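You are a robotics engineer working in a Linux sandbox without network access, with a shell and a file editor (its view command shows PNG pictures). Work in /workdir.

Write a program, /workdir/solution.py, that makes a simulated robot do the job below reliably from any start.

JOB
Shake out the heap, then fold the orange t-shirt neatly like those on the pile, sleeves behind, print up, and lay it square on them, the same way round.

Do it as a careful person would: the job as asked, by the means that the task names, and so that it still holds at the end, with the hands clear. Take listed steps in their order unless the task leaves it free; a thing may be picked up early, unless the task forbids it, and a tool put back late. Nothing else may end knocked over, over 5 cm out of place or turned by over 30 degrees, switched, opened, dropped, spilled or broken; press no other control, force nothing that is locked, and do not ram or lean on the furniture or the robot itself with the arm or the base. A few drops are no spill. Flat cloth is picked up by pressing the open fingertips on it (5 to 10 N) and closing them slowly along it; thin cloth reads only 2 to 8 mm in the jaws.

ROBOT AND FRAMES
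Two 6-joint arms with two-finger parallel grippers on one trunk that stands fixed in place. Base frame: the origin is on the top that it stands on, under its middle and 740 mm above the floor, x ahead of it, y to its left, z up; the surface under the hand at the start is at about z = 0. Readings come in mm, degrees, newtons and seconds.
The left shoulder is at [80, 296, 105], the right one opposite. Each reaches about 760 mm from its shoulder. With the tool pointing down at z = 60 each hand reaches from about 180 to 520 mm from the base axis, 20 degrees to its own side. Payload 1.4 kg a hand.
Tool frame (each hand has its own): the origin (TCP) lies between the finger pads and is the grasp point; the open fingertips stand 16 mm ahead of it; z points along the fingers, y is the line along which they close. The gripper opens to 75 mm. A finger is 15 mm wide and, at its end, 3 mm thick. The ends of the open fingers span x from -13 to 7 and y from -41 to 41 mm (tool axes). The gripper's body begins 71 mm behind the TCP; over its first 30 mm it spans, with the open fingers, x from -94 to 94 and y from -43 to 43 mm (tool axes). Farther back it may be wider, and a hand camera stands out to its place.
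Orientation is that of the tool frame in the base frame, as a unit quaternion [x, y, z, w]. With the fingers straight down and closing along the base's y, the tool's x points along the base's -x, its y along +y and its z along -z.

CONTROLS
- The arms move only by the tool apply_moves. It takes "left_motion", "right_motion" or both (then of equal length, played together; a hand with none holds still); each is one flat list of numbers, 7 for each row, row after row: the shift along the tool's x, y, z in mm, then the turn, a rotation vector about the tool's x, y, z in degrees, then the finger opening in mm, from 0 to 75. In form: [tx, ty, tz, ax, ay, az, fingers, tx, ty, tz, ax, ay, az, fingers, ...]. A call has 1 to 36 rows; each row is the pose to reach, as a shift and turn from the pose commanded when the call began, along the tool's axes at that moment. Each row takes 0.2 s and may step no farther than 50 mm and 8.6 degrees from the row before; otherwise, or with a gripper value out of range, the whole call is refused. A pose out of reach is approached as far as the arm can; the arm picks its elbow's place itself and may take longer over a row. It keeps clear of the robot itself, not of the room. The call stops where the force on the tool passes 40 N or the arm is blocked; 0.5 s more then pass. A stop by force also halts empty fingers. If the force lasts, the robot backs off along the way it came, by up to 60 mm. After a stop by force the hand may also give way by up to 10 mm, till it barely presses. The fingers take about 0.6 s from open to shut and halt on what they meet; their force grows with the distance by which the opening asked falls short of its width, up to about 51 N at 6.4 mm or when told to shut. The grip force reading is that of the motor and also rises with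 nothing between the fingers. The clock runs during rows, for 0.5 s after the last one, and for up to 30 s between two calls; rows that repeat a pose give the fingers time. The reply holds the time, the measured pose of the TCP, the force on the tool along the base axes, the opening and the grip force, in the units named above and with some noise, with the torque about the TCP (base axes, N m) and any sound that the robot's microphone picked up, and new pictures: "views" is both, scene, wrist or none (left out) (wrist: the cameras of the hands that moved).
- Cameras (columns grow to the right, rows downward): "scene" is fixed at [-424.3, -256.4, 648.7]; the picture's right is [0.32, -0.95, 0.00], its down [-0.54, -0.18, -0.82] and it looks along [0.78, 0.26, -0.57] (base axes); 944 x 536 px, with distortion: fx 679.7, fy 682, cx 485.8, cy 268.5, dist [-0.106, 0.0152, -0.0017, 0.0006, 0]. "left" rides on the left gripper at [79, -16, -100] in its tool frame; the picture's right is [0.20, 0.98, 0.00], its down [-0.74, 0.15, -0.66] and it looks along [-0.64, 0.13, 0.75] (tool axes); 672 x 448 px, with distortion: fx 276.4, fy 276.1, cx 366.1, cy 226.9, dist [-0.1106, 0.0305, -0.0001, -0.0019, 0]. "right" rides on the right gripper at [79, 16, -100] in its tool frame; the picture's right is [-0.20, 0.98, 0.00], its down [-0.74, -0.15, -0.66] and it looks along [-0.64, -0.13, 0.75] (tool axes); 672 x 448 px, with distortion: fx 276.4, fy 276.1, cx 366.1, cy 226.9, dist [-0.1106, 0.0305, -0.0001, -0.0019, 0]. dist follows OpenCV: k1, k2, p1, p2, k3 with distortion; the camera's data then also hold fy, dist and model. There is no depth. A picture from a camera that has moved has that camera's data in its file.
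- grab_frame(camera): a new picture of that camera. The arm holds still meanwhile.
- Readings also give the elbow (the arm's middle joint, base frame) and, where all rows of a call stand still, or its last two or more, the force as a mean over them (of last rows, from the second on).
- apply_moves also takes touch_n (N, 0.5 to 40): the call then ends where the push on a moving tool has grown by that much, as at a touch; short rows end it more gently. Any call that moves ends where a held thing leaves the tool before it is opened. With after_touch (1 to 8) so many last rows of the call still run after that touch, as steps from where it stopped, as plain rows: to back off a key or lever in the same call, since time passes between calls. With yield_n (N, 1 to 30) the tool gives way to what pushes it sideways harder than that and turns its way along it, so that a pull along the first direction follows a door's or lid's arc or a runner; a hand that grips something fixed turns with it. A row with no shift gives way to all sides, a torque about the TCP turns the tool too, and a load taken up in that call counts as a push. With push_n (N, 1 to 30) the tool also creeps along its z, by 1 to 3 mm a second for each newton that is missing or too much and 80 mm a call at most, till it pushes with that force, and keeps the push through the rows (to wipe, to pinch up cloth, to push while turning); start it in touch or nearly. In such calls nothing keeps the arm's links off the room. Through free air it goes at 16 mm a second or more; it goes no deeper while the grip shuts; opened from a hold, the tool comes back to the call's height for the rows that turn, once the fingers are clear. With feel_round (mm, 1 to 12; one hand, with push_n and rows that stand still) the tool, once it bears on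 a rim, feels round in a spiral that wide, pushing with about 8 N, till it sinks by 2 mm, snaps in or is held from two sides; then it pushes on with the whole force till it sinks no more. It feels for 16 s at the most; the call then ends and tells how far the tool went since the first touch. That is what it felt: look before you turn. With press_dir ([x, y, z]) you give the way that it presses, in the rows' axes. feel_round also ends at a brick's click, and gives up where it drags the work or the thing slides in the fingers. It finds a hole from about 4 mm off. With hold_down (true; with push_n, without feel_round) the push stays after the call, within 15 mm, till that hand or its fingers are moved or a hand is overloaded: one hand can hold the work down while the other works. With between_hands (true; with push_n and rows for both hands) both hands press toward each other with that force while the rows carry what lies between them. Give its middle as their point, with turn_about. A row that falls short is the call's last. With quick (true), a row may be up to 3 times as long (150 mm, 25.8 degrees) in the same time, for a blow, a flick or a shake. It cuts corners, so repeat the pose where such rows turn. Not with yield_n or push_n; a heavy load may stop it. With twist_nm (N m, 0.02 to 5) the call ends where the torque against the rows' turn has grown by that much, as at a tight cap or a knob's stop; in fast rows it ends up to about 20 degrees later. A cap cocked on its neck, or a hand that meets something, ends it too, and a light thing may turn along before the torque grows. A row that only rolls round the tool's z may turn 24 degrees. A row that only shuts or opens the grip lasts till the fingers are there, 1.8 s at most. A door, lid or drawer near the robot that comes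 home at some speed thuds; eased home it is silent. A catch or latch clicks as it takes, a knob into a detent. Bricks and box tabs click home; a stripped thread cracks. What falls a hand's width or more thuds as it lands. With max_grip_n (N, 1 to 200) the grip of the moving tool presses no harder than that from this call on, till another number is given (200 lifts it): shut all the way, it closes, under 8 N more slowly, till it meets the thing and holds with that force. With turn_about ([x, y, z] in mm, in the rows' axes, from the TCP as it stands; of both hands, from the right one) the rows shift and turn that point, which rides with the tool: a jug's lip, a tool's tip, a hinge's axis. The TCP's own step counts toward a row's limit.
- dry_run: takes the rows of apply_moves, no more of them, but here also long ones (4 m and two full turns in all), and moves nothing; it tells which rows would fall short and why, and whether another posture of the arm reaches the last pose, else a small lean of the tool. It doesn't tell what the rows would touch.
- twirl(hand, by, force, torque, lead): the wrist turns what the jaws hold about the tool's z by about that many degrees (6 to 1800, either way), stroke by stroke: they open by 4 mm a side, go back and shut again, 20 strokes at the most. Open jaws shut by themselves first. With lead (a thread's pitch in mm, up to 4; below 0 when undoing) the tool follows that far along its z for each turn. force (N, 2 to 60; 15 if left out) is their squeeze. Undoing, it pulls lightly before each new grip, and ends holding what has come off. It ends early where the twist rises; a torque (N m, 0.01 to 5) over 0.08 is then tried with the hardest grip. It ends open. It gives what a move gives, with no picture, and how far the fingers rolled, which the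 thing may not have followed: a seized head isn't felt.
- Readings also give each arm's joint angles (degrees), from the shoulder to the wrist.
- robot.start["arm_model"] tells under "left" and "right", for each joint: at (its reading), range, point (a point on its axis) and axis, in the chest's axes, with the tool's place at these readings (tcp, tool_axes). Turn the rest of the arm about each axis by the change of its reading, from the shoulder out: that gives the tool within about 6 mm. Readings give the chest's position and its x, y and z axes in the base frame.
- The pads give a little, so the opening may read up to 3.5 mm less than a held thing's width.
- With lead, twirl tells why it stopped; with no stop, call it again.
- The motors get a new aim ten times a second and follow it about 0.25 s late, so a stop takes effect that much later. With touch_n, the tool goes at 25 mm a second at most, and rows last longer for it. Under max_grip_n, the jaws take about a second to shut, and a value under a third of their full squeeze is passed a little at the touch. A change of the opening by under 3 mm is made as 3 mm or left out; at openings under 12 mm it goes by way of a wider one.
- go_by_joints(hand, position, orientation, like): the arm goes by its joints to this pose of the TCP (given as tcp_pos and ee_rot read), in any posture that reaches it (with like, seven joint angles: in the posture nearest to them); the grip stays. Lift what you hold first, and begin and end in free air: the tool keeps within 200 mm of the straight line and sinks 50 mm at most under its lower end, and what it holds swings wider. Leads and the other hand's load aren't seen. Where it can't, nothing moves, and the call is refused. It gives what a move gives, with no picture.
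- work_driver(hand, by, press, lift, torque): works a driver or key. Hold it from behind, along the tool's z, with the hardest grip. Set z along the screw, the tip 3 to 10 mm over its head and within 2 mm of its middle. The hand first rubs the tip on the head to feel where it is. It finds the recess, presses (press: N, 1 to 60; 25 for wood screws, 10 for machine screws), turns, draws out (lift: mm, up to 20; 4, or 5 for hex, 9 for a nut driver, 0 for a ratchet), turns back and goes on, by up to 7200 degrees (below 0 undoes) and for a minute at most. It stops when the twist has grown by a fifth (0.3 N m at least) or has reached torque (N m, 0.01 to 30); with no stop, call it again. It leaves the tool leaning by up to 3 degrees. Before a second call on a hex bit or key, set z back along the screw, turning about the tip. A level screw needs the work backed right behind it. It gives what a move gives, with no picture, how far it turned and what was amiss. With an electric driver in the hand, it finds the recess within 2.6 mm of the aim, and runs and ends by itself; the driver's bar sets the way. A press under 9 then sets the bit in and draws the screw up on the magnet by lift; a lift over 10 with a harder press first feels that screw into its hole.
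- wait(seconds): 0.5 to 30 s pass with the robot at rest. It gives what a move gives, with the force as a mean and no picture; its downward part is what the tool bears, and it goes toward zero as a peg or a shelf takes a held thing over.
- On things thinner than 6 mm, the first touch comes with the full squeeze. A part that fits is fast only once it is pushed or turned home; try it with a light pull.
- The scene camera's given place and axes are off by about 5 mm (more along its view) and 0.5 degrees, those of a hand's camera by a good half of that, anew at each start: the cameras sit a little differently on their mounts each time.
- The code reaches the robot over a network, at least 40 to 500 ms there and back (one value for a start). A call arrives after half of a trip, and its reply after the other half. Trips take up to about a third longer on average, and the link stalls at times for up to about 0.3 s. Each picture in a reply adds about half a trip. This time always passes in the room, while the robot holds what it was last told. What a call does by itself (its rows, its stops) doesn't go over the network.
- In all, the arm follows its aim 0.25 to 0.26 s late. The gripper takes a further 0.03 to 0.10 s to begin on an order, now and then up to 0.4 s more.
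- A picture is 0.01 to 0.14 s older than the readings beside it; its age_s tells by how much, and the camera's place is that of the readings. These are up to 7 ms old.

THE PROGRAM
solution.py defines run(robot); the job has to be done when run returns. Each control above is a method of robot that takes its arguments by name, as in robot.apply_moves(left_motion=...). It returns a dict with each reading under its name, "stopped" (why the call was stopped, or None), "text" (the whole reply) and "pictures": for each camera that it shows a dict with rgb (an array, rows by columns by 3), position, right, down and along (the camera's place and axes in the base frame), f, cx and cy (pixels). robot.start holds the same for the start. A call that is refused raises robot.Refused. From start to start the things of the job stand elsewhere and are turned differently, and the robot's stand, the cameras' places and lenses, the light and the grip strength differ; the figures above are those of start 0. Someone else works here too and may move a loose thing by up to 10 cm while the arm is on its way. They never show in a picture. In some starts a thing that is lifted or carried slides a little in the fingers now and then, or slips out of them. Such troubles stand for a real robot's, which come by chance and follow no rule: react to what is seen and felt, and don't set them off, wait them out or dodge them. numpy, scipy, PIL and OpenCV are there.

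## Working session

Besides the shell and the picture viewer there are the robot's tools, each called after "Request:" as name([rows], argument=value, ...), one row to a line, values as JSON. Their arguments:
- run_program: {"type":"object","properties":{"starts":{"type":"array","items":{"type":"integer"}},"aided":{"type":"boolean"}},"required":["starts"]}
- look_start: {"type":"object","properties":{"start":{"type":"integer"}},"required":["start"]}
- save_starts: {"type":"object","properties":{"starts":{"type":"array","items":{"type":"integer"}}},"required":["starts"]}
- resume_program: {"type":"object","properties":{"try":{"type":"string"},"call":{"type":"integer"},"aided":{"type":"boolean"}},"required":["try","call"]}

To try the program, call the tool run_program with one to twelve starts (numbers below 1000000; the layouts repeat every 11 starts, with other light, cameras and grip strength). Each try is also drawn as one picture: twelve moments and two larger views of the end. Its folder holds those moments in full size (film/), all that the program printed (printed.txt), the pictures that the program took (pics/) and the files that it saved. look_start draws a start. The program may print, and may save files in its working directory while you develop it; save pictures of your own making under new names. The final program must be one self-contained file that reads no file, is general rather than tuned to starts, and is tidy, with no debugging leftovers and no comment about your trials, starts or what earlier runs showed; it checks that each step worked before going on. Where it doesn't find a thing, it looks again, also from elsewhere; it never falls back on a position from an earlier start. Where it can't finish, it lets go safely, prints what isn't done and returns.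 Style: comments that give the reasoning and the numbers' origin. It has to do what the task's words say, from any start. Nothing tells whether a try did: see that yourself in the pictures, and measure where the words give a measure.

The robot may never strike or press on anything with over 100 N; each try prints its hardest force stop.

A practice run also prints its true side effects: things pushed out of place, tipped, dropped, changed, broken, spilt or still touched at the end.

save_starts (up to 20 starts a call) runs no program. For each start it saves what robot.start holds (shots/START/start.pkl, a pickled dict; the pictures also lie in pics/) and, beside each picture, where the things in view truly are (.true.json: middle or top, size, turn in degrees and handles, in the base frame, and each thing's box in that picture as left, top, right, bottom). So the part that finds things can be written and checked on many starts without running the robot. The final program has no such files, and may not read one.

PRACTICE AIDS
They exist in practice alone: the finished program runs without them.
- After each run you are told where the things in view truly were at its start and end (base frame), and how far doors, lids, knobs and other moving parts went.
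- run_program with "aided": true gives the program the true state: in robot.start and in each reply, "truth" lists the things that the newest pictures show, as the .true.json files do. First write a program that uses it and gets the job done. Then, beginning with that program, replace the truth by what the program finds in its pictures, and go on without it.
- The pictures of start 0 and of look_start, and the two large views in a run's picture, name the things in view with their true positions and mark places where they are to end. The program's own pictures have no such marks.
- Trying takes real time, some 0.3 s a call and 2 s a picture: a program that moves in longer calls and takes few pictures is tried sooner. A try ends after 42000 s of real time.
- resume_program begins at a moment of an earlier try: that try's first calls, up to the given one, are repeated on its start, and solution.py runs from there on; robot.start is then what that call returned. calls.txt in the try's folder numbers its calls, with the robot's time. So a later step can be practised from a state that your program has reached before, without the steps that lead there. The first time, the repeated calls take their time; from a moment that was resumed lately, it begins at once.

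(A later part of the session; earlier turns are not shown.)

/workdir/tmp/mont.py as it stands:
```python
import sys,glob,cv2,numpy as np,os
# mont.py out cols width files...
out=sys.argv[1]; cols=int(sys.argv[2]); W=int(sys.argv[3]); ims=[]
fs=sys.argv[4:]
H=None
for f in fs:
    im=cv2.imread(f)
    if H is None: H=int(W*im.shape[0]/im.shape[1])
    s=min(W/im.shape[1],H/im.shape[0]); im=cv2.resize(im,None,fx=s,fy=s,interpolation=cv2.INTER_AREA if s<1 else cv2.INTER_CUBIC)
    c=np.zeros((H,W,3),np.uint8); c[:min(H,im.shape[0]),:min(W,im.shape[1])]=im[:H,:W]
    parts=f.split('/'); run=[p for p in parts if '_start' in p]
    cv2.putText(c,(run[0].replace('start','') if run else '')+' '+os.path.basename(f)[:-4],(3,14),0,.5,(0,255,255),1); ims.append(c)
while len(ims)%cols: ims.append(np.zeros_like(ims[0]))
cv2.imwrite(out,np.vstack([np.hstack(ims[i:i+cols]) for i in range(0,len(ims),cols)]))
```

```bash
cd /workdir; cat dev/harness.py dev/e26.py dev/e24.py dev/mk.sh dev/dig.sh; cd runs; ../dev/dig.sh 036_*
```

```text
# ================================================================ development harness
import os, pickle, time, traceback, re
START = int(re.search(r'start(\d+)', os.getcwd()).group(1)) if re.search(r'start(\d+)', os.getcwd()) else -1
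T0 = time.time()
np.set_printoptions(suppress=True, linewidth=170, precision=1)
def log(*a):
    with open('log.txt', 'a') as f: print(*a, file=f)
class Spy:
    def __init__(s, robot): s.r, s.start, s.Refused, s.n, s.truth = robot, robot.start, robot.Refused, 0, None; s.things = ''
    def __getattr__(s, name):
        def call(**kw):
            if time.time() - T0 > HARD: raise SystemError('hard limit')
            r = getattr(s.r, name)(**kw); s.n += 1
            if name != 'grab_frame':
                rows = max([len(kw.get(h + '_motion', ())) // 7 for h in HANDS])
                log('#%d %s %d rows t=%.1f wall=%.0f %s' % (s.n, name[:5], rows, r.get('time', -1), time.time() - T0, r.get('stopped') or ''),
                    *['| %s %s F%s o%.1f g%.0f' % (h[0], np.round(r[h + '_tcp_pos']), np.round(r[h + '_ft_force']), r[h + '_opening'], r[h + '_grip_force']) for h in HANDS if h + '_motion' in kw],
                    *[k for k in r if ' hand ' in k or 'sound' in k or 'heard' in k])
            if r.get('truth') and name == 'grab_frame': s.things = [(t['name'].split()[1], t['centre'][:2], t.get('yaw', -90) + 90) for t in r['truth'] if 'shirt' in t['name']]
            for t in (r.get("truth") or [] if name == "grab_frame" else []):
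                if 'orange' in t['name']:
                    s.truth = t
                    log('#%d   truth' % s.n, {k: t[k] for k in t if k in ('own_corners', 'neck', 'lies_open', 'top_z', 'size', 'yaw')})
            return r
        return call
def mosaic(sight, z=3):
    pts = sight.grid.at(z); acc = 0; ws = 1e-6
    for p in sight.pictures:
        w = (p.sample(p.free, pts) > 0) * (p.place[2] / np.linalg.norm(pts - p.place, axis=-1)) ** 12
        acc = acc + w[..., None] * p.sample(p.rgb, pts); ws = ws + w
    return np.ascontiguousarray((acc / ws[..., None]).astype(np.uint8)[..., ::-1])
COUNT = [0]
def show(sight, tag, marks=(), lines=(), spy=None, grid=None, z=3):
    COUNT[0] += 1; spy = spy or SPY
    big = Sight.__new__(Sight); big.grid = grid or Grid((0, 470), (-330, 330), 1.0); big.pictures = sight.pictures
    im = mosaic(big, z); px = lambda p: tuple(int(round(v)) for v in big.grid.to_cell(np.asarray(p)[:2])[::-1])
    for p in sight.outline[::4]: cv2.circle(im, px(p), 0, (0, 255, 0))
    for m in marks: cv2.circle(im, px(m), 5, (255, 0, 0), 2)
    for l in lines: cv2.polylines(im, [np.array([px(p) for p in l])], True, (255, 255, 0), 1)
    if spy and spy.truth and 'own_corners' in spy.truth:
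        for n, c in zip(('h', 'h', 's', 's', 'n'), spy.truth['own_corners'] + [spy.truth['neck']]):
            cv2.putText(im, n, np.add(px(c), (-4, 4)), 0, .5, (255, 255, 255), 1)
    cv2.imwrite('v%02d_%s.jpg' % (COUNT[0], tag), im)
    with open('v%02d.pkl' % COUNT[0], 'wb') as f:
        pickle.dump([dict(p.__dict__, rgb=cv2.imencode('.png', p.rgb)[1], free=cv2.imencode('.png', p.free)[1]) for p in sight.pictures], f)
    log('  view', COUNT[0], tag, 'call', spy.n if spy else '', 'area %.0f unseen %d' % (sight.area, len(sight.unseen)))
def save_state(w, pics):
    with open('state.pkl', 'wb') as f:
        pickle.dump((w.room.__dict__, {h: {k: v for k, v in w.arms[h].__dict__.items() if k != 'room'} for h in HANDS}, w.wood, w.eyes, w.lead), f)
    with open('calib.pkl', 'wb') as f: pickle.dump([dict(p.__dict__, rgb=cv2.imencode('.png', p.rgb)[1], free=cv2.imencode('.png', p.free)[1]) for p in pics], f)
def resume(spy, path):
    w = Worker.__new__(Worker); w.robot, w.reply, w.room = spy, spy.start, Room()
    room, arms, *more = pickle.load(open(path, 'rb')); w.room.__dict__.update(room); w.arms = {}
    w.wood = more[0] if more else {(p['hand'] or 'scene'): p['wood'] for p in pickle.load(open('/workdir/runs/017_start%d/calib.pkl' % START, 'rb'))}
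    w.eyes, w.lead = more[1:] if len(more) > 1 else (HANDS, 'right')
    for h in HANDS:
        a = w.arms[h] = Arm.__new__(Arm); a.__dict__.update(arms[h]); a.room = w.room
    w.misses = 0; w.adrift = set(HANDS); w.room.caution = 0.0; w.anchor()
    for h in HANDS:
        w.arms[h].grip = OPEN if w.reply[h + '_opening'] > 15 else 0.0
    return w
real_run = run
def run(robot):
    global SPY
    SPY = Spy(robot)
    try: experiment(SPY); log('FINISHED')
    except Exception:
        log(traceback.format_exc()); print(traceback.format_exc().splitlines()[-1][-120:])
LIMIT = HARD = 1e9
SPY = None
def shots(w, tag, cams=('scene',)):
    for c in cams: cv2.imwrite('h%02d_%s_%s.jpg' % (COUNT[0], tag, c[0]), w.grab(c)['rgb'][..., ::-1])
def show_box(w, s, box, tag, z):
    x, y = box.centre
    log(tag, box.centre, '%.0f' % heading(box.up), box.size, '%.2f' % box.fill, SPY.things if SPY else '')
    show(s, tag, [box.centre + 80 * box.up], [box.corners()], spy=SPY, grid=Grid((x - 200, x + 200), (y - 280, y + 280), 1.0), z=z)
LIMIT, HARD = 12000, 16500
def experiment(spy): real_run(spy)
LIMIT, HARD = 25000, 30000
def experiment(spy):
    w = resume(spy, '/workdir/runs/031_start%d/state.pkl' % START)
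    w.half = np.array([97., 86.]); w.pile = np.array([215., -485, 0]); side = -1
    w.lay_crosswise(Flat(w.survey()), 96, 88)
    w.insist(lambda: w.fold_near_side(Strip(w.survey(8), side)))
    w.insist(lambda: w.fold_in_half(Strip(w.survey(10), side)))
    w.packet(direction(-90 * side))
#!/bin/bash
# mk.sh experiment-file | final
cd /workdir
if [ "$1" = final ]; then cat src/[a-z]_*.py | grep -v '#D$' > solution.py
else ( echo 'import os; os.environ["OPENBLAS_NUM_THREADS"]="1"; os.environ["OMP_NUM_THREADS"]="1"'; cat src/[a-z]_*.py dev/harness.py $@ ) > solution.py; fi
python3 -m py_compile solution.py && wc -l solution.py
#!/bin/bash
for d in "$@"; do echo "== $d: $(grep -E '^#[0-9]+ .*wall=' $d/log.txt | tail -1 | grep -oE 't=[0-9.]+ wall=[0-9]+')"
grep -E "^(strip|packet|REDO|TROUBLE|MISS|STACK|SLID|span|PILE)|  view|flat:" $d/log.txt | sed -E 's/^  view ([0-9]+) ([a-z0-9]+) .*/\1\2/; s/^span ([0-9]+).*/(\1)/; s/^strip half ([0-9]+).*/[h\1]/; s/^  flat: yoke ([-0-9.]+) print ([0-9]+) up (.).*/{\1 \2 \3}/; s/^(TROUBLE|REDO).*Trouble: /\1:/; s/^packet.*/P/; s/^SLID.*/SLID/' | tr '\n' ' '; echo; done
== 036_start72: t=670.5 wall=8264
1pile 2take 3spread (429) 4spread (433) 5hem (245) {-2.3 0 F} 6side128 (245) {-1.2 3532 T} 7side91 (299) [h89] 8strip REDO:one of the hem's corners is not where it should be {-2.1 0 F} 9side128 (322) {-0.9 3828 T} 10side91 (328) [h86] 11strip 12fold1 [h88] 13strip 14half P 15packet P 16packet 17pile 18pile 19pile SLID P 20packet P 21packet STACK load [ 1.8 13.5  3. ] edges [ -4.1 -12.    6.8  10.7] None [-4.  -7.7] 22pile 23pile 24pile 25pile SLID P 26packet 
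== 036_start73: t=912.3 wall=12203
1pile 2take 3take 4spread (407) 5spread (430) 6spread (297) {-0.9 0 F} 7spread (307) 8spread (170) 9spread (177) 10take 11spread (395) {-2.3 0 F} 12side128 (226) {-1.2 0 F} 13side128 (329) {-2.0 0 F} 14side128 (324) {-0.6 3940 T} 15side92 (343) [h84] 16strip 17fold1 [h90] 18strip 19half P 20packet P 21packet 22pile 23pile 24pile SLID P 25packet P 26packet STACK load [ 0. -4.  1.] edges [-2.4 21.6  2.7 15. ] the folded shirt is not square, or not as large as those on the pile [-2.1 29.3] P 27packet P 28packet STACK load [-9.6 -0.3  2. ] edges [17.4 19.5  1.9 18.1] the folded shirt is not square, or not as large as those on the pile [11.2 30.6] P 29packet P 30packet STACK load [-10.1   3.9  -1. ] edges [25.2 11.6  3.7 18.4] the folded shirt is not square, or not as large as those on the pile [17.9 28.9] REDO:the folded shirt is not square, or not as large as those on the pile 31take 32pile 33pile SLID 34take 
== 036_start74: t=806.9 wall=12490
1pile 2take 3take 4spread (430) 5spread (298) 6spread (315) 7spread (215) 8spread (193) 9spread MISSED 10spread (233) 11spread (237) {-0.3 3984 T} 12side128 (305) 13take 14spread (431) 15spread (300) {-1.4 4340 T} 16side128 (340) {-0.3 0 F} 17side128 (305) 18hem (247) {-0.8 0 F} 19side128 (267) 20hem (271) 21spread (203) {-0.7 0 F} 22side128 (239) 
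== 036_start75: t=875.8 wall=12724
1pile 2take 3take 4spread (401) 5spread (266) 6spread (314) {-1.1 0 F} 7side128 (287) {-0.3 4264 T} 8side91 (344) [h70] 9strip REDO:one of the hem's corners is not where it should be {-1.9 0 F} 10side128 (340) 11hem (220) {-0.9 0 F} 12side128 (313) 13hem (247) 14hem (242) 15spread (349) {-0.7 2316 T} 16side128 (318) {-1.6 0 F} 17side128 (327) {-1.4 4132 T} 18side91 (322) [h88] 19strip 20fold1 [h88] 21strip 22half P 23packet P 24packet REDO:the folded shirt does not show its collar and print in the middle 25take 26take 27take 28take 29spread (390) 30spread (291) 31spread (356) 
== 036_start76: t=1128.5 wall=14239
1pile 2take 3spread (369) 4spread (184) 5spread (301) 6spread (221) 7hem (273) 8spread (225) 9spread (303) 10hem (264) {-0.3 0 F} 11side128 (352) 12take 13take 14spread (430) 15spread (270) 16spread (294) 17spread (180) 18spread (434) 19hem (242) {-2.1 0 F} 20side128 (313) {-1.9 3924 T} 21side93 (330) [h81] 22strip 23fold1 [h82] 24strip 25half P 26packet P 27packet 28pile 29pile 30pile SLID P 31packet P 32packet STACK load [5.5 1.2 1. ] edges [-9.7 -0.3  6.2 -1.8] None [-6.6 -5.2] 33pile 34pile 35pile 36pile SLID P 37packet 
== 036_start77: t=950.4 wall=13152
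1pile 2take 3take 4spread (374) 5spread MISSED 6spread (247) 7hem (265) 8spread (426) 9hem (268) {-0.5 0 F} 10side128 MISSED {-1.2 0 F} 11side128 (294) {-0.5 3968 T} 12side91 (344) [h89] 13strip 14fold1 [h85] 15strip 16half P 17packet REDO:the folded shirt is not square, or not as large as those on the pile 18take 19spread (402) 20spread (112) 21spread (428) 22spread (414) 23hem (264) {-1.4 0 F} 24side128 (328) {-1.8 4072 T} 25side91 (345) [h83] 26strip 27fold1 [h88] 28strip 29half P 30packet P 31packet 32pile 33pile 34pile SLID P 35packet P 36packet STACK load [ 4.9 -8.6  1. ] edges [-10.7   9.7   5.9  -7.9] None [-10.6   0.7] 37pile 38pile SLID P 39packet 
== 036_start78: t=966.9 wall=13295
1pile 2take 3pile 4pile 5pile SLID 6take 7take 8spread (425) 9spread (231) 10hem (233) {-0.4 3964 T} 11side91 (341) [h76] 12strip 13fold1 [h74] 14strip 15half REDO:a move was cut short: out of reach 16take 17take 18spread (395) 19spread (355) 20hem (250) {-0.1 3808 T} 21side91 (339) [h74] 22strip 23fold1 [h76] 24strip 25half P 26packet P 27packet 28pile 29pile SLID P 30packet P 31packet STACK load [  0.1 -20.5  -1. ] edges [ -4.7  17.4   4.4 -22.5] None [-8.7 -7.2] P 32packet P 33packet STACK load [ -6.4 -22.   -1. ] edges [  2.9  26.7  -1.8 -21. ] None [-7.9  2.8] P 34packet P 35packet STACK load [ -5.  -30.9  -3. ] edges [ -0.1  39.6  -3.7 -28.8] None [-11.9   5.5] REDO:the folded shirt does not lie square on the pile 36take 37pile 38pile SLID 
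== 036_start79: t=586.1 wall=7255
1pile 2take 3take 4spread (408) 5hem (253) {-2.0 0 F} 6side128 (312) 7hem (240) {-1.2 4172 T} 8side93 (328) [h92] 9strip 10fold1 [h95] 11strip 12half P 13packet P 14packet 15pile 16pile 17pile SLID P 18packet P 19packet STACK load [3.8 4.5 3. ] edges [-10.8   1.1  12.1  11.2] None [-9.5  9.5] 20pile 21pile 22pile SLID P 23packet 
== 036_start80: t=748.9 wall=8319
1pile 2take 3take 4spread (405) 5spread (237) 6spread (359) 7hem (252) {-1.1 0 F} 8side128 (318) {-1.8 3808 T} 9side92 (345) [h68] 10strip 11fold1 [h71] 12strip 13half P 14packet P 15packet 16pile 17pile 18pile SLID P 19packet P 20packet STACK load [2.  0.9 4. ] edges [-3.1  2.4  3.4 -1.9] None [-2.3 -7.5] 21pile 22pile 23pile 24pile SLID P 25packet 
== 036_start81: t=807.0 wall=12777
1pile 2take 3take 4spread (351) 5spread (340) 6take 7spread (429) 8spread (258) {-0.2 0 F} 9side128 (299) 10hem (191) {-0.5 3728 T} 11side92 (332) [h104] 12strip REDO:the shirt does not lie smooth on its front 13hem (250) 14spread (163) 15spread (225) 16spread (231) 17hem (215) 18spread (356) 19spread (266) 20spread (328) 21spread (261) 
== 036_start82: t=852.9 wall=9670
1pile 2take 3spread (396) 4hem (270) {-0.1 0 F} 5side128 (317) {-1.6 3968 T} 6side91 (316) [h87] 7strip REDO:one of the hem's corners is not where it should be 8take 9spread (433) 10spread (275) {-0.8 2856 T} 11side128 (248) 12hem MISSED 13hem (257) {-1.6 0 F} 14side128 (275) {-2.0 3908 T} 15side91 (322) [h79] 16strip 17fold1 [h79] 18strip 19half MISSED [h86] 20strip 21half P 22packet P 23packet 24pile 25pile 26pile SLID P 27packet P 28packet STACK load [-0.1 -3.   2. ] edges [-7.6  1.7 -4.8  0.3] None [-14.5  -5.5] 29pile 30pile 31pile SLID P 32packet 
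== 036_start89: t=978.5 wall=12747
1pile 2take 3pile 4pile 5pile SLID 6take 7take 8spread (372) 9spread (194) 10spread (266) 11spread (178) 12spread (369) 13spread (431) 14hem (240) {-0.8 4220 T} 15side92 (322) [h71] 16strip 17fold1 [h69] 18strip 19half P 20packet P 21packet 22pile 23pile SLID P 24packet MISSED P 25packet MISSED P 26packet MISSED REDO:the fingers keep missing the cloth 27take 28pile 29pile SLID 30take MISSED 31take MISSED 32take 33take 34spread (426) 35hem (255) 36hem (258) {-0.5 0 F} 37side128 (308) 
```

```bash
cd /workdir/runs; ls 036_start78 | head -100; grep -n -E "view|plan|level|STACK|REDO|out of reach|lost|left the|SLID|pile" 036_start78/log.txt | sed -n 1,200p | cut -c1-220
```

```text
calib.pkl
calls.txt
film
film.png
h03_push_s.jpg
h04_push_s.jpg
h25_down_s.jpg
h28_push_s.jpg
h30_over_s.jpg
h32_over_s.jpg
h34_over_s.jpg
h37_push_s.jpg
log.txt
pics
printed.txt
solution.py
state.pkl
v01.pkl
v01_pile.jpg
v02.pkl
v02_take.jpg
v03.pkl
v03_pile.jpg
v04.pkl
v04_pile.jpg
v05.pkl
v05_pile.jpg
v06.pkl
v06_take.jpg
v07.pkl
v07_take.jpg
v08.pkl
v08_spread.jpg
v09.pkl
v09_spread.jpg
v10.pkl
v10_hem.jpg
v11.pkl
v11_side91.jpg
v12.pkl
v12_strip.jpg
v13.pkl
v13_fold1.jpg
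v14.pkl
v14_strip.jpg
v15.pkl
v15_half.jpg
v16.pkl
v16_take.jpg
v17.pkl
v17_take.jpg
v18.pkl
v18_spread.jpg
v19.pkl
v19_spread.jpg
v20.pkl
v20_hem.jpg
v21.pkl
v21_side91.jpg
v22.pkl
v22_strip.jpg
v23.pkl
v23_fold1.jpg
v24.pkl
v24_strip.jpg
v25.pkl
v25_half.jpg
v26.pkl
v26_packet.jpg
v27.pkl
v27_packet.jpg
v28.pkl
v28_pile.jpg
v29.pkl
v29_pile.jpg
v30.pkl
v30_packet.jpg
v31.pkl
v31_packet.jpg
v32.pkl
v32_packet.jpg
v33.pkl
v33_packet.jpg
v34.pkl
v34_packet.jpg
v35.pkl
v35_packet.jpg
v36.pkl
v36_take.jpg
v37.pkl
v37_pile.jpg
v38.pkl
v38_pile.jpg
11:pile [ 226.2 -128.7] -2 [182.1 166.2] 0.95 
12:  view 1 pile call 18 area 28644 unseen 4
21:  view 2 take call 32 area 28340 unseen 0
24:level {'left': np.float64(-0.2977086718924298)}
33:pile [ 226.3 -128.6] -2 [181.9 166.4] 0.95 
34:  view 3 pile call 44 area 28612 unseen 10
35:  push plan [ 90.  160.  -11.3] [ 90.  370.   11.3] 4.8 2
36:  push plan [ 90.  235.  -11.3] [ 90.  295.   11.3] 4.8 4
40:level 6.21280256648938
47:pile [257.2  97.4] -9 [183. 167.] 0.94 
48:  view 4 pile call 55 area 28880 unseen 0
49:  push plan [ 90.  310.   11.3] 2.9 1
53:level 5.82192654788005
60:pile [278.7 405.2] 5 [181.  165.7] 0.95 
61:  view 5 pile call 66 area 28356 unseen 10
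62:SLID [285.6 405.8   5. ] goal [295. 400.  -2.]
70:  view 6 take call 76 area 20540 unseen 0
73:level {'left': np.float64(7.795233777331038)}
82:  view 7 take call 87 area 38448 unseen 0
85:level {'right': np.float64(3.067409820945965)}
94:  view 8 spread call 98 area 47616 unseen 0
97:level {'left': np.float64(3.1074477621123187), 'right': np.float64(1.2169567832769008)}
109:  view 9 spread call 110 area 35724 unseen 0
112:level {'left': np.float64(5.392089747194616), 'right': np.float64(4.2589167606409575)}
128:  view 10 hem call 127 area 75272 unseen 0
131:level {'left': np.float64(8.012190174017038), 'right': np.float64(5.002713689040824)}
147:  view 11 side91 call 143 area 78496 unseen 0
152:level {'left': np.float64(10.885926023592797), 'right': np.float64(10.776624989468182)}
165:  view 12 strip call 158 area 85340 unseen 0
167:  view 13 fold1 call 158 area 85340 unseen 0
170:level {'right': np.float64(4.113193418550505), 'left': np.float64(5.403569446713764)}
178:  view 14 strip call 167 area 57564 unseen 0
179:  plan [155, 137, 136, 126, 123, 169, 164]
181:  view 15 half call 167 area 57564 unseen 0
185:level {'left': np.float64(8.15996795249043), 'right': np.float64(17.9883505300129)}
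187:#172 apply 35 rows t=421.0 wall=5181  | l [ 364. -198.   38.] F[-1.  3. -1.] o2.6 g11 | r [ 242. -210.   22.] F[-0.  1.  1.] o4.3 g13 right hand out of reach, approached as far as the arm can
190:#175 apply 20 rows t=426.5 wall=5327  | l [ 373. -218.   32.] F[-4.  5.  1.] o2.6 g11 | r [ 241. -211.   21.] F[ 0. -1.  1.] o4.0 g13 right hand out of reach, approached as far as the arm can
193:#178 apply 36 rows t=435.0 wall=5598  | l [ 366. -198.   32.] F[-2.  2.  0.] o2.6 g11 | r [ 238. -209.   15.] F[ 1. -1. 11.] o4.3 g12 right hand out of reach, approached as far as the arm can
194:REDO <run_path>.Trouble: a move was cut short: out of reach
202:  view 16 take call 186 area 34764 unseen 0
205:level {'right': np.float64(7.994358258199)}
214:  view 17 take call 197 area 29748 unseen 0
217:level {'right': np.float64(6.653128737223691)}
226:  view 18 spread call 208 area 48416 unseen 0
229:level {'left': np.float64(1.4224944946555294), 'right': np.float64(4.2210343429761785)}
243:  view 19 spread call 222 area 63144 unseen 0
246:level {'left': np.float64(4.150730993430358), 'right': np.float64(1.952477688440199)}
260:  view 20 hem call 236 area 69540 unseen 0
263:level {'left': np.float64(3.6453451974185267), 'right': np.float64(5.767476170946166)}
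279:  view 21 side91 call 252 area 87604 unseen 0
284:level {'left': np.float64(10.535631175989298), 'right': np.float64(9.409154640313124)}
296:  view 22 strip call 266 area 84764 unseen 0
298:  view 23 fold1 call 266 area 84764 unseen 0
301:level {'right': np.float64(3.9586175957612397), 'left': np.float64(4.856670953486171)}
309:  view 24 strip call 275 area 58720 unseen 0
310:  plan [125, 115, 117, 104, 104, 155, 628]
312:  plan [131, 104, 109, 102, 102, 149, 677]
314:  plan [126, 130, 124, 105, 120, 171, 214]
316:  plan [111, 137, 138, 128, 126, 147, 195]
318:  view 25 half call 275 area 58720 unseen 0
322:level {'left': np.float64(7.251925770207089), 'right': np.float64(17.1450376546072)}
329:  view 26 packet call 286 area 30060 unseen 0
332:  plan [1, 1, 0, 0, 0, 0, 0, 6]
333:  plan [16, 13, 0, 0, 0, 0, 0, 1]
337:level {'left': np.float64(3.813535290647174)}
345:  view 27 packet call 297 area 28640 unseen 0
351:pile [277.9 405.7] 4 [180.6 165.4] 0.95 
352:  view 28 pile call 303 area 28276 unseen 13
353:  push plan [270.  205.  -11.3] 2.8 1
357:level 2.843969433275518
364:pile [271.3 204.7] -10 [180.2 165.1] 0.94 
365:  view 29 pile call 314 area 28104 unseen 0
366:SLID [278.2 203.4 -10.3] goal [278. 200.   0.]
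370:  view 30 packet call 318 area 28900 unseen 0
372:  plan [423, 374, 46, 14, 6, 2, 65, 26, 1, 0, 9]
373:  plan [133, 103, 27, 148, 393, 23, 65, 25, 0, 0, 9]
377:level {'left': np.float64(5.893769867640756), 'right': np.float64(1.4440147114037032)}
389:  view 31 packet call 334 area 29604 unseen 10
391:STACK load [  0.1 -20.5  -1. ] edges [ -4.7  17.4   4.4 -22.5] None [-8.7 -7.2]
397:  view 32 packet call 340 area 29728 unseen 9
399:  plan [71, 67, 2, 0, 7, 28, 66, 26, 1, 0, 9]
400:  plan [71, 67, 2, 0, 7, 28, 65, 26, 0, 0, 9]
404:level {'left': np.float64(42.25753547392325), 'right': np.float64(40.53527883103215)}
415:  view 33 packet call 355 area 30736 unseen 13
417:STACK load [ -6.4 -22.   -1. ] edges [  2.9  26.7  -1.8 -21. ] None [-7.9  2.8]
423:  view 34 packet call 361 area 30692 unseen 14
425:  plan [43, 41, 0, 5, 12, 36, 73, 31, 1, 0, 9]
426:  plan [43, 41, 0, 0, 11, 36, 73, 30, 0, 0, 9]
430:level {'left': np.float64(41.62047060384413), 'right': np.float64(41.63877027002214)}
441:  view 35 packet call 376 area 30184 unseen 11
443:STACK load [ -5.  -30.9  -3. ] edges [ -0.1  39.6  -3.7 -28.8] None [-11.9   5.5]
444:REDO <run_path>.Trouble: the folded shirt does not lie square on the pile
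454:  view 36 take call 391 area 12988 unseen 0
457:level {'left': np.float64(48.238048279272704)}
466:pile [262.7 200.1] -4 [179.7 165.2] 0.94 
467:  view 37 pile call 403 area 27996 unseen 0
468:  push plan [ 90. 205.   0.] 2.4 1
472:level 15.034876520809512
479:pile [287.6 397.8] -5 [176.2 157.3] 0.95 
480:  view 38 pile call 414 area 26228 unseen 0
481:SLID [294.6 397.2  -5.3] goal [295. 400.  -2.]
```

```bash
cd /workdir; R=runs/036_start78; python3 tmp/mont.py tmp/m.jpg 4 480 $R/v29_pile.jpg $R/v30_packet.jpg $R/h30_over_s.jpg $R/v31_packet.jpg $R/v32_packet.jpg $R/h32_over_s.jpg $R/v33_packet.jpg $R/v35_packet.jpg $R/v36_take.jpg $R/v37_pile.jpg $R/h37_push_s.jpg $R/v38_pile.jpg; cat $R/printed.txt | tail -20
```

```text
Starting afresh: a move was cut short: out of reach
Starting afresh: the folded shirt does not lie square on the pile
SystemError: wall limit
```

View /workdir/tmp/m.jpg

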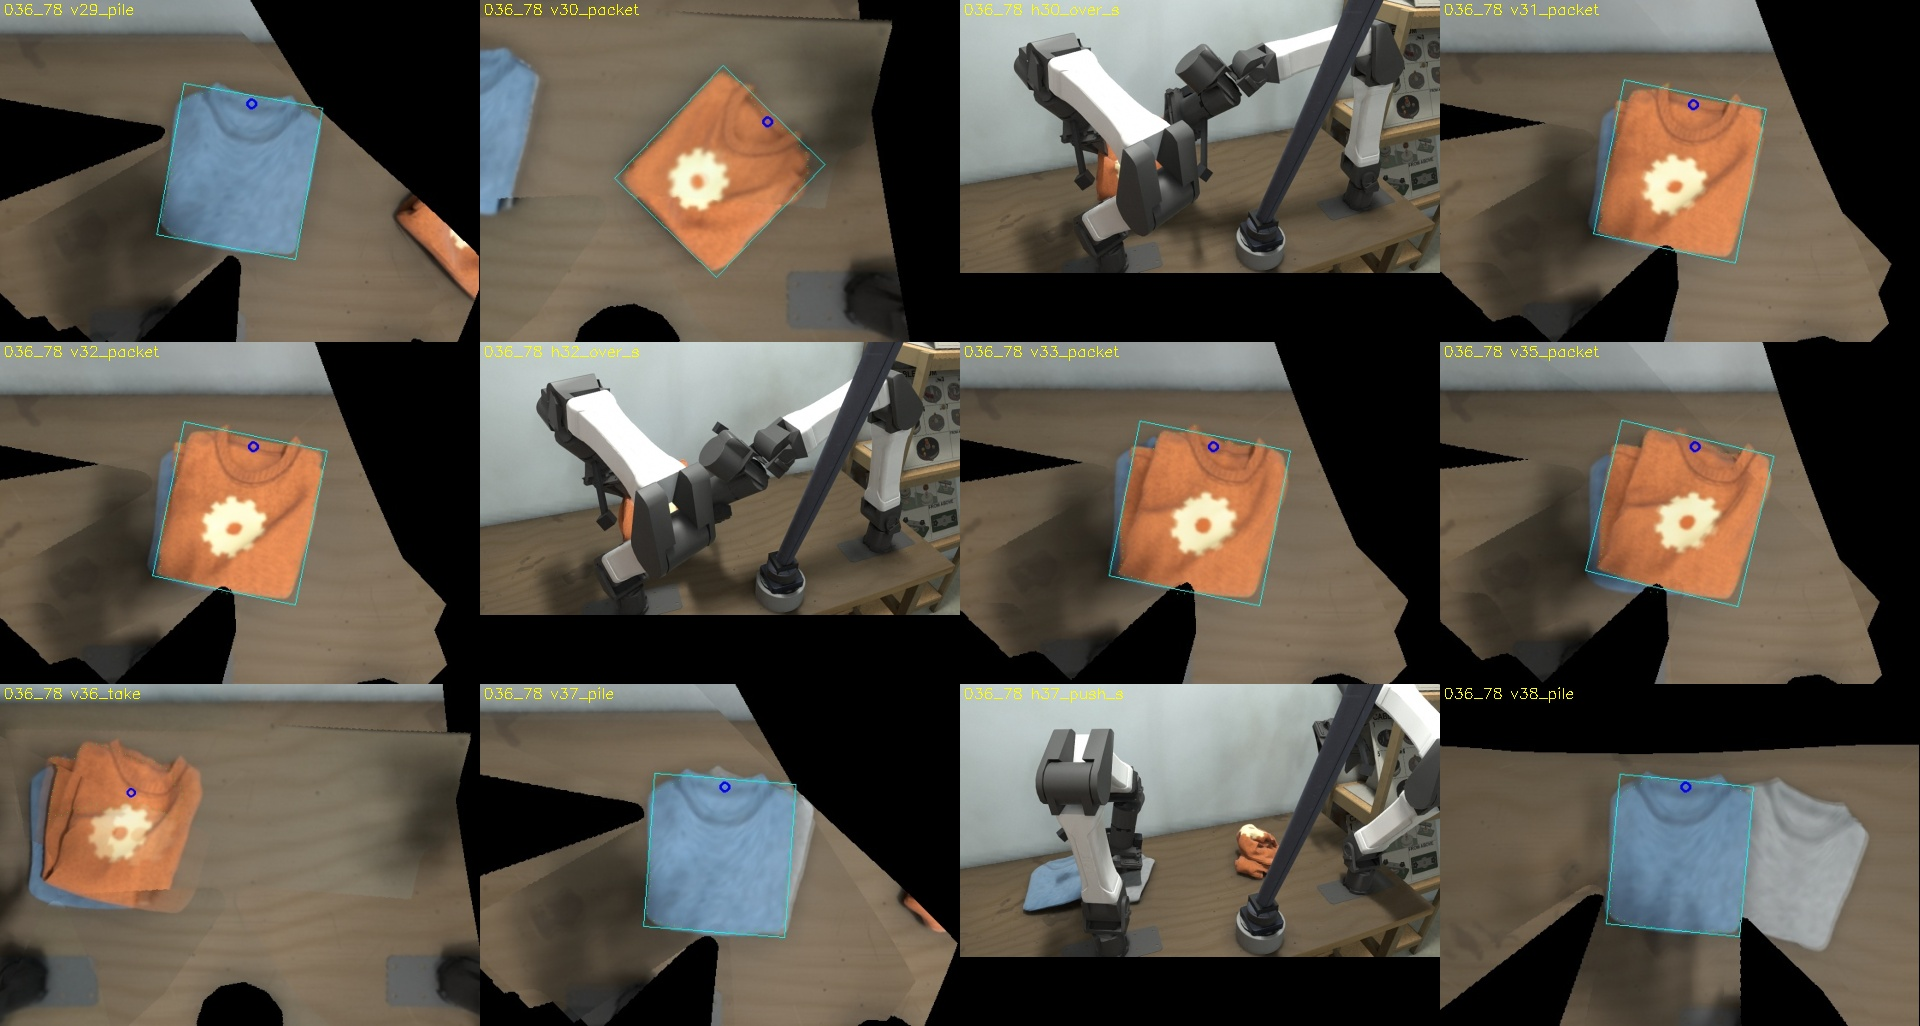

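```bash
cd /workdir/runs; sed -n 364,482p 036_start78/log.txt | cut -c1-230
```

```text
pile [271.3 204.7] -10 [180.2 165.1] 0.94 
  view 29 pile call 314 area 28104 unseen 0
SLID [278.2 203.4 -10.3] goal [278. 200.   0.]
#315 apply 14 rows t=755.4 wall=10080  | l [260. 129. 314.] F[-1.  1. -2.] o74.9 g0 | r [ 260. -128.  314.] F[ 1.  0. -1.] o73.9 g0
#316 wait 0 rows t=756.5 wall=10083 
packet [ 221.6 -108.9] -44 [183.3 165.8] 0.95 
  view 30 packet call 318 area 28900 unseen 0
  print 3600.0 [-21.8  11.5] extent [-91.9 -83.3] [98.  82.4] like [192.2 177.1]
  plan [423, 374, 46, 14, 6, 2, 65, 26, 1, 0, 9]
  plan [133, 103, 27, 148, 393, 23, 65, 25, 0, 0, 9]
#319 apply 15 rows t=762.8 wall=10100  | l [317. -29. 122.] F[0. 1. 0.] o61.4 g0 | r [ 160. -216.  124.] F[ 1. -0.  2.] o62.0 g0
#320 apply 4 rows t=764.2 wall=10103  | l [290. -61.  97.] F[-1.  3. -0.] o61.4 g0 | r [ 187. -186.   89.] F[-1. -2.  2.] o62.0 g0
#321 apply 4 rows t=765.7 wall=10127  | l [291. -64.  38.] F[1. 1. 5.] o61.1 g0 | r [ 187. -185.   24.] F[-1. -2.  6.] o62.0 g0
level {'left': np.float64(5.893769867640756), 'right': np.float64(1.4440147114037032)}
#322 apply 4 rows t=767.2 wall=10145  | l [272. -85.  40.] F[0. 1. 1.] o61.4 g0 | r [ 209. -166.   24.] F[-1. -5.  7.] o62.0 g0
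#323 apply 8 rows t=769.9 wall=10202  | l [278. -77.  26.] F[-2.  0.  3.] o6.3 g11 | r [ 203. -171.   13.] F[1. 1. 3.] o9.2 g50
#324 apply 36 rows t=778.0 wall=10430  | l [192. 185. 206.] F[ 1. -4.  2.] o5.9 g9 | r [163.  54. 196.] F[0. 2. 0.] o8.6 g49
#325 apply 12 rows t=781.1 wall=10563  | l [175. 278. 203.] F[ 1. -4. -2.] o5.9 g9 | r [178. 148. 191.] F[-0.  2. -0.] o8.6 g50
#327 apply 20 rows t=785.9 wall=10819  | l [306. 266.  69.] F[-0. -2.  1.] o5.9 g9 | r [302. 131.  60.] F[-2. -0.  1.] o8.6 g49
#328 apply 9 rows t=788.3 wall=10874  | l [302. 318. 150.] F[-1. -1. -0.] o26.1 g0 | r [298.  75. 135.] F[-0.  2.  0.] o26.1 g0
#329 apply 16 rows t=792.2 wall=10881  | l [243. 238. 224.] F[ 0.  2. -0.] o74.9 g0 | r [ 233. -306.  241.] F[1. 1. 2.] o74.9 g0
#330 wait 0 rows t=793.3 wall=10883 
#332 apply 3 rows t=794.6 wall=10887  | l [244. 186. 259.] F[-0.  0. -2.] o74.9 g0 | r [ 233. -306.  241.] F[0. 1. 0.] o74.9 g0
#333 wait 0 rows t=795.7 wall=10888 
packet [278.3 182.9] -11 [183.6 169.9] 0.95 
  view 31 packet call 334 area 29604 unseen 10
  print 3424.0 [-15.8   4.9] extent [-97.9 -85.7] [98.7 88.5] like [192.2 177.1]
STACK load [  0.1 -20.5  -1. ] edges [ -4.7  17.4   4.4 -22.5] None [-8.7 -7.2]
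#335 apply 3 rows t=797.3 wall=10892  | l [243. 239. 223.] F[-0. -1. -1.] o74.9 g0 | r [ 232. -306.  241.] F[-1. -0.  0.] o74.9 g0
#336 wait 0 rows t=798.4 wall=10894 
#338 apply 3 rows t=799.8 wall=10898  | l [245. 187. 260.] F[-1.  1. -2.] o74.9 g0 | r [ 232. -306.  241.] F[-0.  0.  0.] o74.9 g0
#339 wait 0 rows t=800.8 wall=10900 
packet [278.5 182.9] -11 [183.6 170.3] 0.95 
  view 32 packet call 340 area 29728 unseen 9
  print 3316.0 [-16.3   5.4] extent [-97.5 -85.9] [99.4 89.4] like [192.2 177.1]
  plan [71, 67, 2, 0, 7, 28, 66, 26, 1, 0, 9]
  plan [71, 67, 2, 0, 7, 28, 65, 26, 0, 0, 9]
#341 apply 22 rows t=806.7 wall=10913  | l [324. 300. 165.] F[-0.  0.  0.] o63.0 g0 | r [296.  48. 155.] F[0. 0. 1.] o63.0 g0
#342 apply 2 rows t=807.6 wall=10915  | l [317. 258. 140.] F[ 1.  2. -0.] o63.0 g0 | r [302.  92. 128.] F[-1. -2. -1.] o63.0 g0
#343 apply 4 rows t=809.0 wall=10924  | l [317. 257.  77.] F[1. 0. 1.] o63.0 g0 | r [303.  95.  64.] F[1. 1. 0.] o63.0 g0
level {'left': np.float64(42.25753547392325), 'right': np.float64(40.53527883103215)}
#344 apply 4 rows t=810.5 wall=10959  | l [316. 235.  76.] F[1. 2. 2.] o63.0 g0 | r [308. 113.  54.] F[-1. -2.  0.] o63.0 g0
#345 apply 8 rows t=813.2 wall=11039  | l [313. 240.  64.] F[-1. -2.  3.] o6.3 g30 | r [312. 120.  60.] F[1. 2. 2.] o8.6 g50
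#346 apply 22 rows t=818.3 wall=11170  | l [171. 272. 204.] F[-2. -2. -0.] o5.9 g29 | r [181. 157. 202.] F[ 1.  2. -0.] o8.6 g50
#348 apply 20 rows t=823.0 wall=11492  | l [305. 263.  70.] F[ 0. -2.  2.] o5.9 g29 | r [311. 138.  64.] F[-1.  2.  1.] o8.6 g50
#349 apply 9 rows t=825.5 wall=11737  | l [302. 319. 150.] F[ 0. -0. -1.] o25.7 g0 | r [306.  78. 137.] F[-0. -1. -1.] o25.7 g0
#350 apply 22 rows t=830.5 wall=11800  | l [243. 239. 224.] F[-0.  2.  1.] o74.9 g0 | r [ 233. -304.  240.] F[ 1.  2. -2.] o72.6 g0
#351 wait 0 rows t=831.6 wall=11803 
#353 apply 3 rows t=833.0 wall=11810  | l [237. 187. 258.] F[ 1.  0. -1.] o74.9 g0 | r [ 233. -305.  240.] F[ 0.  1. -1.] o72.6 g0
#354 wait 0 rows t=834.1 wall=11815 
packet [271.7 181.4] -11 [184.3 179.9] 0.93 
  view 33 packet call 355 area 30736 unseen 13
  print 3628.0 [-10.7  -5.8] extent [-100.2  -92.2] [99.  92.6] like [192.2 177.1]
STACK load [ -6.4 -22.   -1. ] edges [  2.9  26.7  -1.8 -21. ] None [-7.9  2.8]
#356 apply 3 rows t=835.7 wall=11822  | l [244. 239. 224.] F[-0. -2.  0.] o74.9 g0 | r [ 233. -305.  240.] F[-0.  0.  1.] o72.6 g0
#357 wait 0 rows t=836.8 wall=11825 
#359 apply 3 rows t=838.2 wall=11832  | l [240. 183. 259.] F[-0.  2.  0.] o74.9 g0 | r [ 233. -305.  240.] F[ 1.  1. -0.] o72.6 g0
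#360 wait 0 rows t=839.3 wall=11835 
packet [271.7 180.9] -9 [183.7 180.2] 0.93 
  view 34 packet call 361 area 30692 unseen 14
  print 3568.0 [-10.9  -4.1] extent [-100.9  -93.4] [97.8 91.7] like [192.2 177.1]
  plan [43, 41, 0, 5, 12, 36, 73, 31, 1, 0, 9]
  plan [43, 41, 0, 0, 11, 36, 73, 30, 0, 0, 9]
#362 apply 14 rows t=843.9 wall=11848  | l [316. 308. 165.] F[-1. -1. -0.] o62.0 g0 | r [282.  40. 153.] F[ 0. -0.  1.] o62.0 g0
#363 apply 2 rows t=844.8 wall=11851  | l [310. 265. 140.] F[0. 0. 0.] o62.0 g0 | r [289.  83. 125.] F[ 0. -1. -1.] o62.0 g0
#364 apply 4 rows t=846.3 wall=11878  | l [310. 265.  77.] F[1. 0. 1.] o62.0 g0 | r [291.  85.  62.] F[0. 1. 2.] o62.0 g0
level {'left': np.float64(41.62047060384413), 'right': np.float64(41.63877027002214)}
#365 apply 4 rows t=847.7 wall=11991  | l [309. 240.  75.] F[1. 1. 2.] o62.0 g0 | r [295. 109.  58.] F[-1. -2.  0.] o62.0 g0
#366 apply 8 rows t=849.9 wall=12233  | l [306. 245.  63.] F[-1. -2.  4.] o5.0 g50 | r [297. 112.  56.] F[0. 2. 2.] o9.6 g50
#367 apply 22 rows t=854.9 wall=12567  | l [173. 279. 204.] F[ 0. -2.  1.] o4.6 g50 | r [179. 146. 196.] F[ 1.  3. -0.] o9.2 g50
#369 apply 21 rows t=859.9 wall=12791  | l [306. 269.  70.] F[-1. -2.  1.] o4.6 g50 | r [304. 128.  62.] F[-2.  3.  0.] o9.2 g50
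#370 apply 9 rows t=862.4 wall=12870  | l [302. 325. 150.] F[-1. -1. -1.] o26.4 g0 | r [298.  68. 135.] F[ 0. -0. -1.] o25.4 g0
#371 apply 16 rows t=866.2 wall=12905  | l [243. 238. 223.] F[0. 0. 0.] o74.9 g0 | r [ 233. -305.  241.] F[ 0. -1.  2.] o74.6 g0
#372 wait 0 rows t=867.3 wall=12908 
#374 apply 3 rows t=868.6 wall=12914  | l [242. 177. 260.] F[-0.  0. -2.] o74.9 g0 | r [ 232. -305.  241.] F[ 0. -1.  0.] o74.6 g0
#375 wait 0 rows t=869.7 wall=12916 
packet [273.1 172.5] -13 [180.3 182.6] 0.92 
  view 35 packet call 376 area 30184 unseen 11
  print 3308.0 [ -7.4 -10.1] extent [-100.6  -94.8] [94.6 93.4] like [192.2 177.1]
STACK load [ -5.  -30.9  -3. ] edges [ -0.1  39.6  -3.7 -28.8] None [-11.9   5.5]
REDO <run_path>.Trouble: the folded shirt does not lie square on the pile
#377 apply 1 rows t=871.3 wall=12920  | l [243. 177. 261.] F[-0.  0. -0.] o30.4 g0 | r [ 232. -306.  241.] F[0. 0. 1.] o30.4 g0
#378 apply 14 rows t=874.9 wall=12927  | l [259. 128. 314.] F[-0.  0. -1.] o74.9 g0 | r [ 261. -128.  316.] F[-1. -0. -1.] o74.9 g0
#379 wait 0 rows t=875.9 wall=12929 
#382 apply 14 rows t=879.7 wall=12937  | l [227. 303. 189.] F[0. 2. 1.] o74.9 g0 | r [ 232. -304.  242.] F[-0.  1. -1.] o74.9 g0
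#383 wait 0 rows t=880.8 wall=12938 
#385 apply 14 rows t=884.5 wall=12944  | l [260. 130. 314.] F[-0. -1. -1.] o74.9 g0 | r [ 260. -128.  315.] F[ 1. -1. -0.] o74.9 g0
#386 wait 0 rows t=885.5 wall=12945 
#389 apply 14 rows t=889.4 wall=12954  | l [222. 301. 184.] F[-0. -0.  0.] o74.9 g0 | r [ 231. -304.  242.] F[ 0. -0.  0.] o74.9 g0
#390 wait 0 rows t=890.4 wall=12957 
  view 36 take call 391 area 12988 unseen 0
#392 apply 19 rows t=896.1 wall=12968  | l [313. 153. 147.] F[-0.  1. -0.] o38.9 g0 | r [ 232. -305.  242.] F[ 1. -0.  0.] o38.9 g0
#393 apply 5 rows t=897.7 wall=12979  | l [315. 151.  64.] F[ 0.  1. 12.] o38.9 g0
level {'left': np.float64(48.238048279272704)}
#394 apply 8 rows t=899.9 wall=13048  | l [316. 150.  64.] F[-0.  0.  5.] o3.6 g12
#395 apply 16 rows t=903.7 wall=13099  | l [ 245. -113.  499.] F[ 0. -2.  2.] o3.3 g12
#396 apply 16 rows t=907.5 wall=13146  | l [ 246. -121.   77.] F[-1.  3. -1.] o3.3 g11
#397 apply 5 rows t=909.1 wall=13163  | l [ 246. -119.  142.] F[ 0.  1. -1.] o30.4 g0
#398 apply 24 rows t=914.7 wall=13177  | l [250. 241. 212.] F[ 0. -1.  0.] o72.9 g0 | r [ 232. -306.  242.] F[-1.  0. -0.] o73.6 g0
#399 wait 0 rows t=915.8 wall=13178 
#401 apply 3 rows t=917.2 wall=13181  | l [205. 223. 220.] F[0. 0. 1.] o72.9 g0 | r [ 232. -306.  242.] F[ 0.  1. -1.] o73.6 g0
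#402 wait 0 rows t=918.3 wall=13182 
pile [262.7 200.1] -4 [179.7 165.2] 0.94 
  view 37 pile call 403 area 27996 unseen 0
  push plan [ 90. 205.   0.] 2.4 1
  expect [285.1 404.   -4.3]
#404 apply 27 rows t=942.5 wall=13235  | l [257.  81. 145.] F[-0.  1. -1.] o72.9 g0 | r [ 232. -306.  242.] F[0. 0. 0.] o73.6 g0
#405 apply 7 rows t=944.5 wall=13239  | l [260.  82.  31.] F[-2. -4. 11.] o72.6 g0
level 15.034876520809512
#406 apply 20 rows t=949.2 wall=13254  | l [279. 307.  36.] F[ 1. -2.  2.] o72.9 g0
#408 apply 6 rows t=951.1 wall=13260  | l [276. 289. 143.] F[-0. -0. -0.] o72.9 g0
#409 apply 34 rows t=958.7 wall=13276  | l [248. 403. 218.] F[ 2. -0.  0.] o72.9 g0 | r [ 232. -306.  242.] F[-0. -0.  1.] o73.6 g0
#410 wait 0 rows t=959.8 wall=13277 
#412 apply 2 rows t=961.0 wall=13281  | l [221. 380. 229.] F[ 0. -0.  1.] o72.9 g0 | r [ 232. -306.  242.] F[ 0. -0. -0.] o73.6 g0
#413 wait 0 rows t=962.0 wall=13283 
pile [287.6 397.8] -5 [176.2 157.3] 0.95 
  view 38 pile call 414 area 26228 unseen 0
SLID [294.6 397.2  -5.3] goal [295. 400.  -2.]
#415 apply 14 rows t=965.9 wall=13292  | l [259. 130. 314.] F[-1. -1. -0.] o72.9 g0 | r [ 260. -129.  314.] F[0. 1. 0.] o73.6 g0
```

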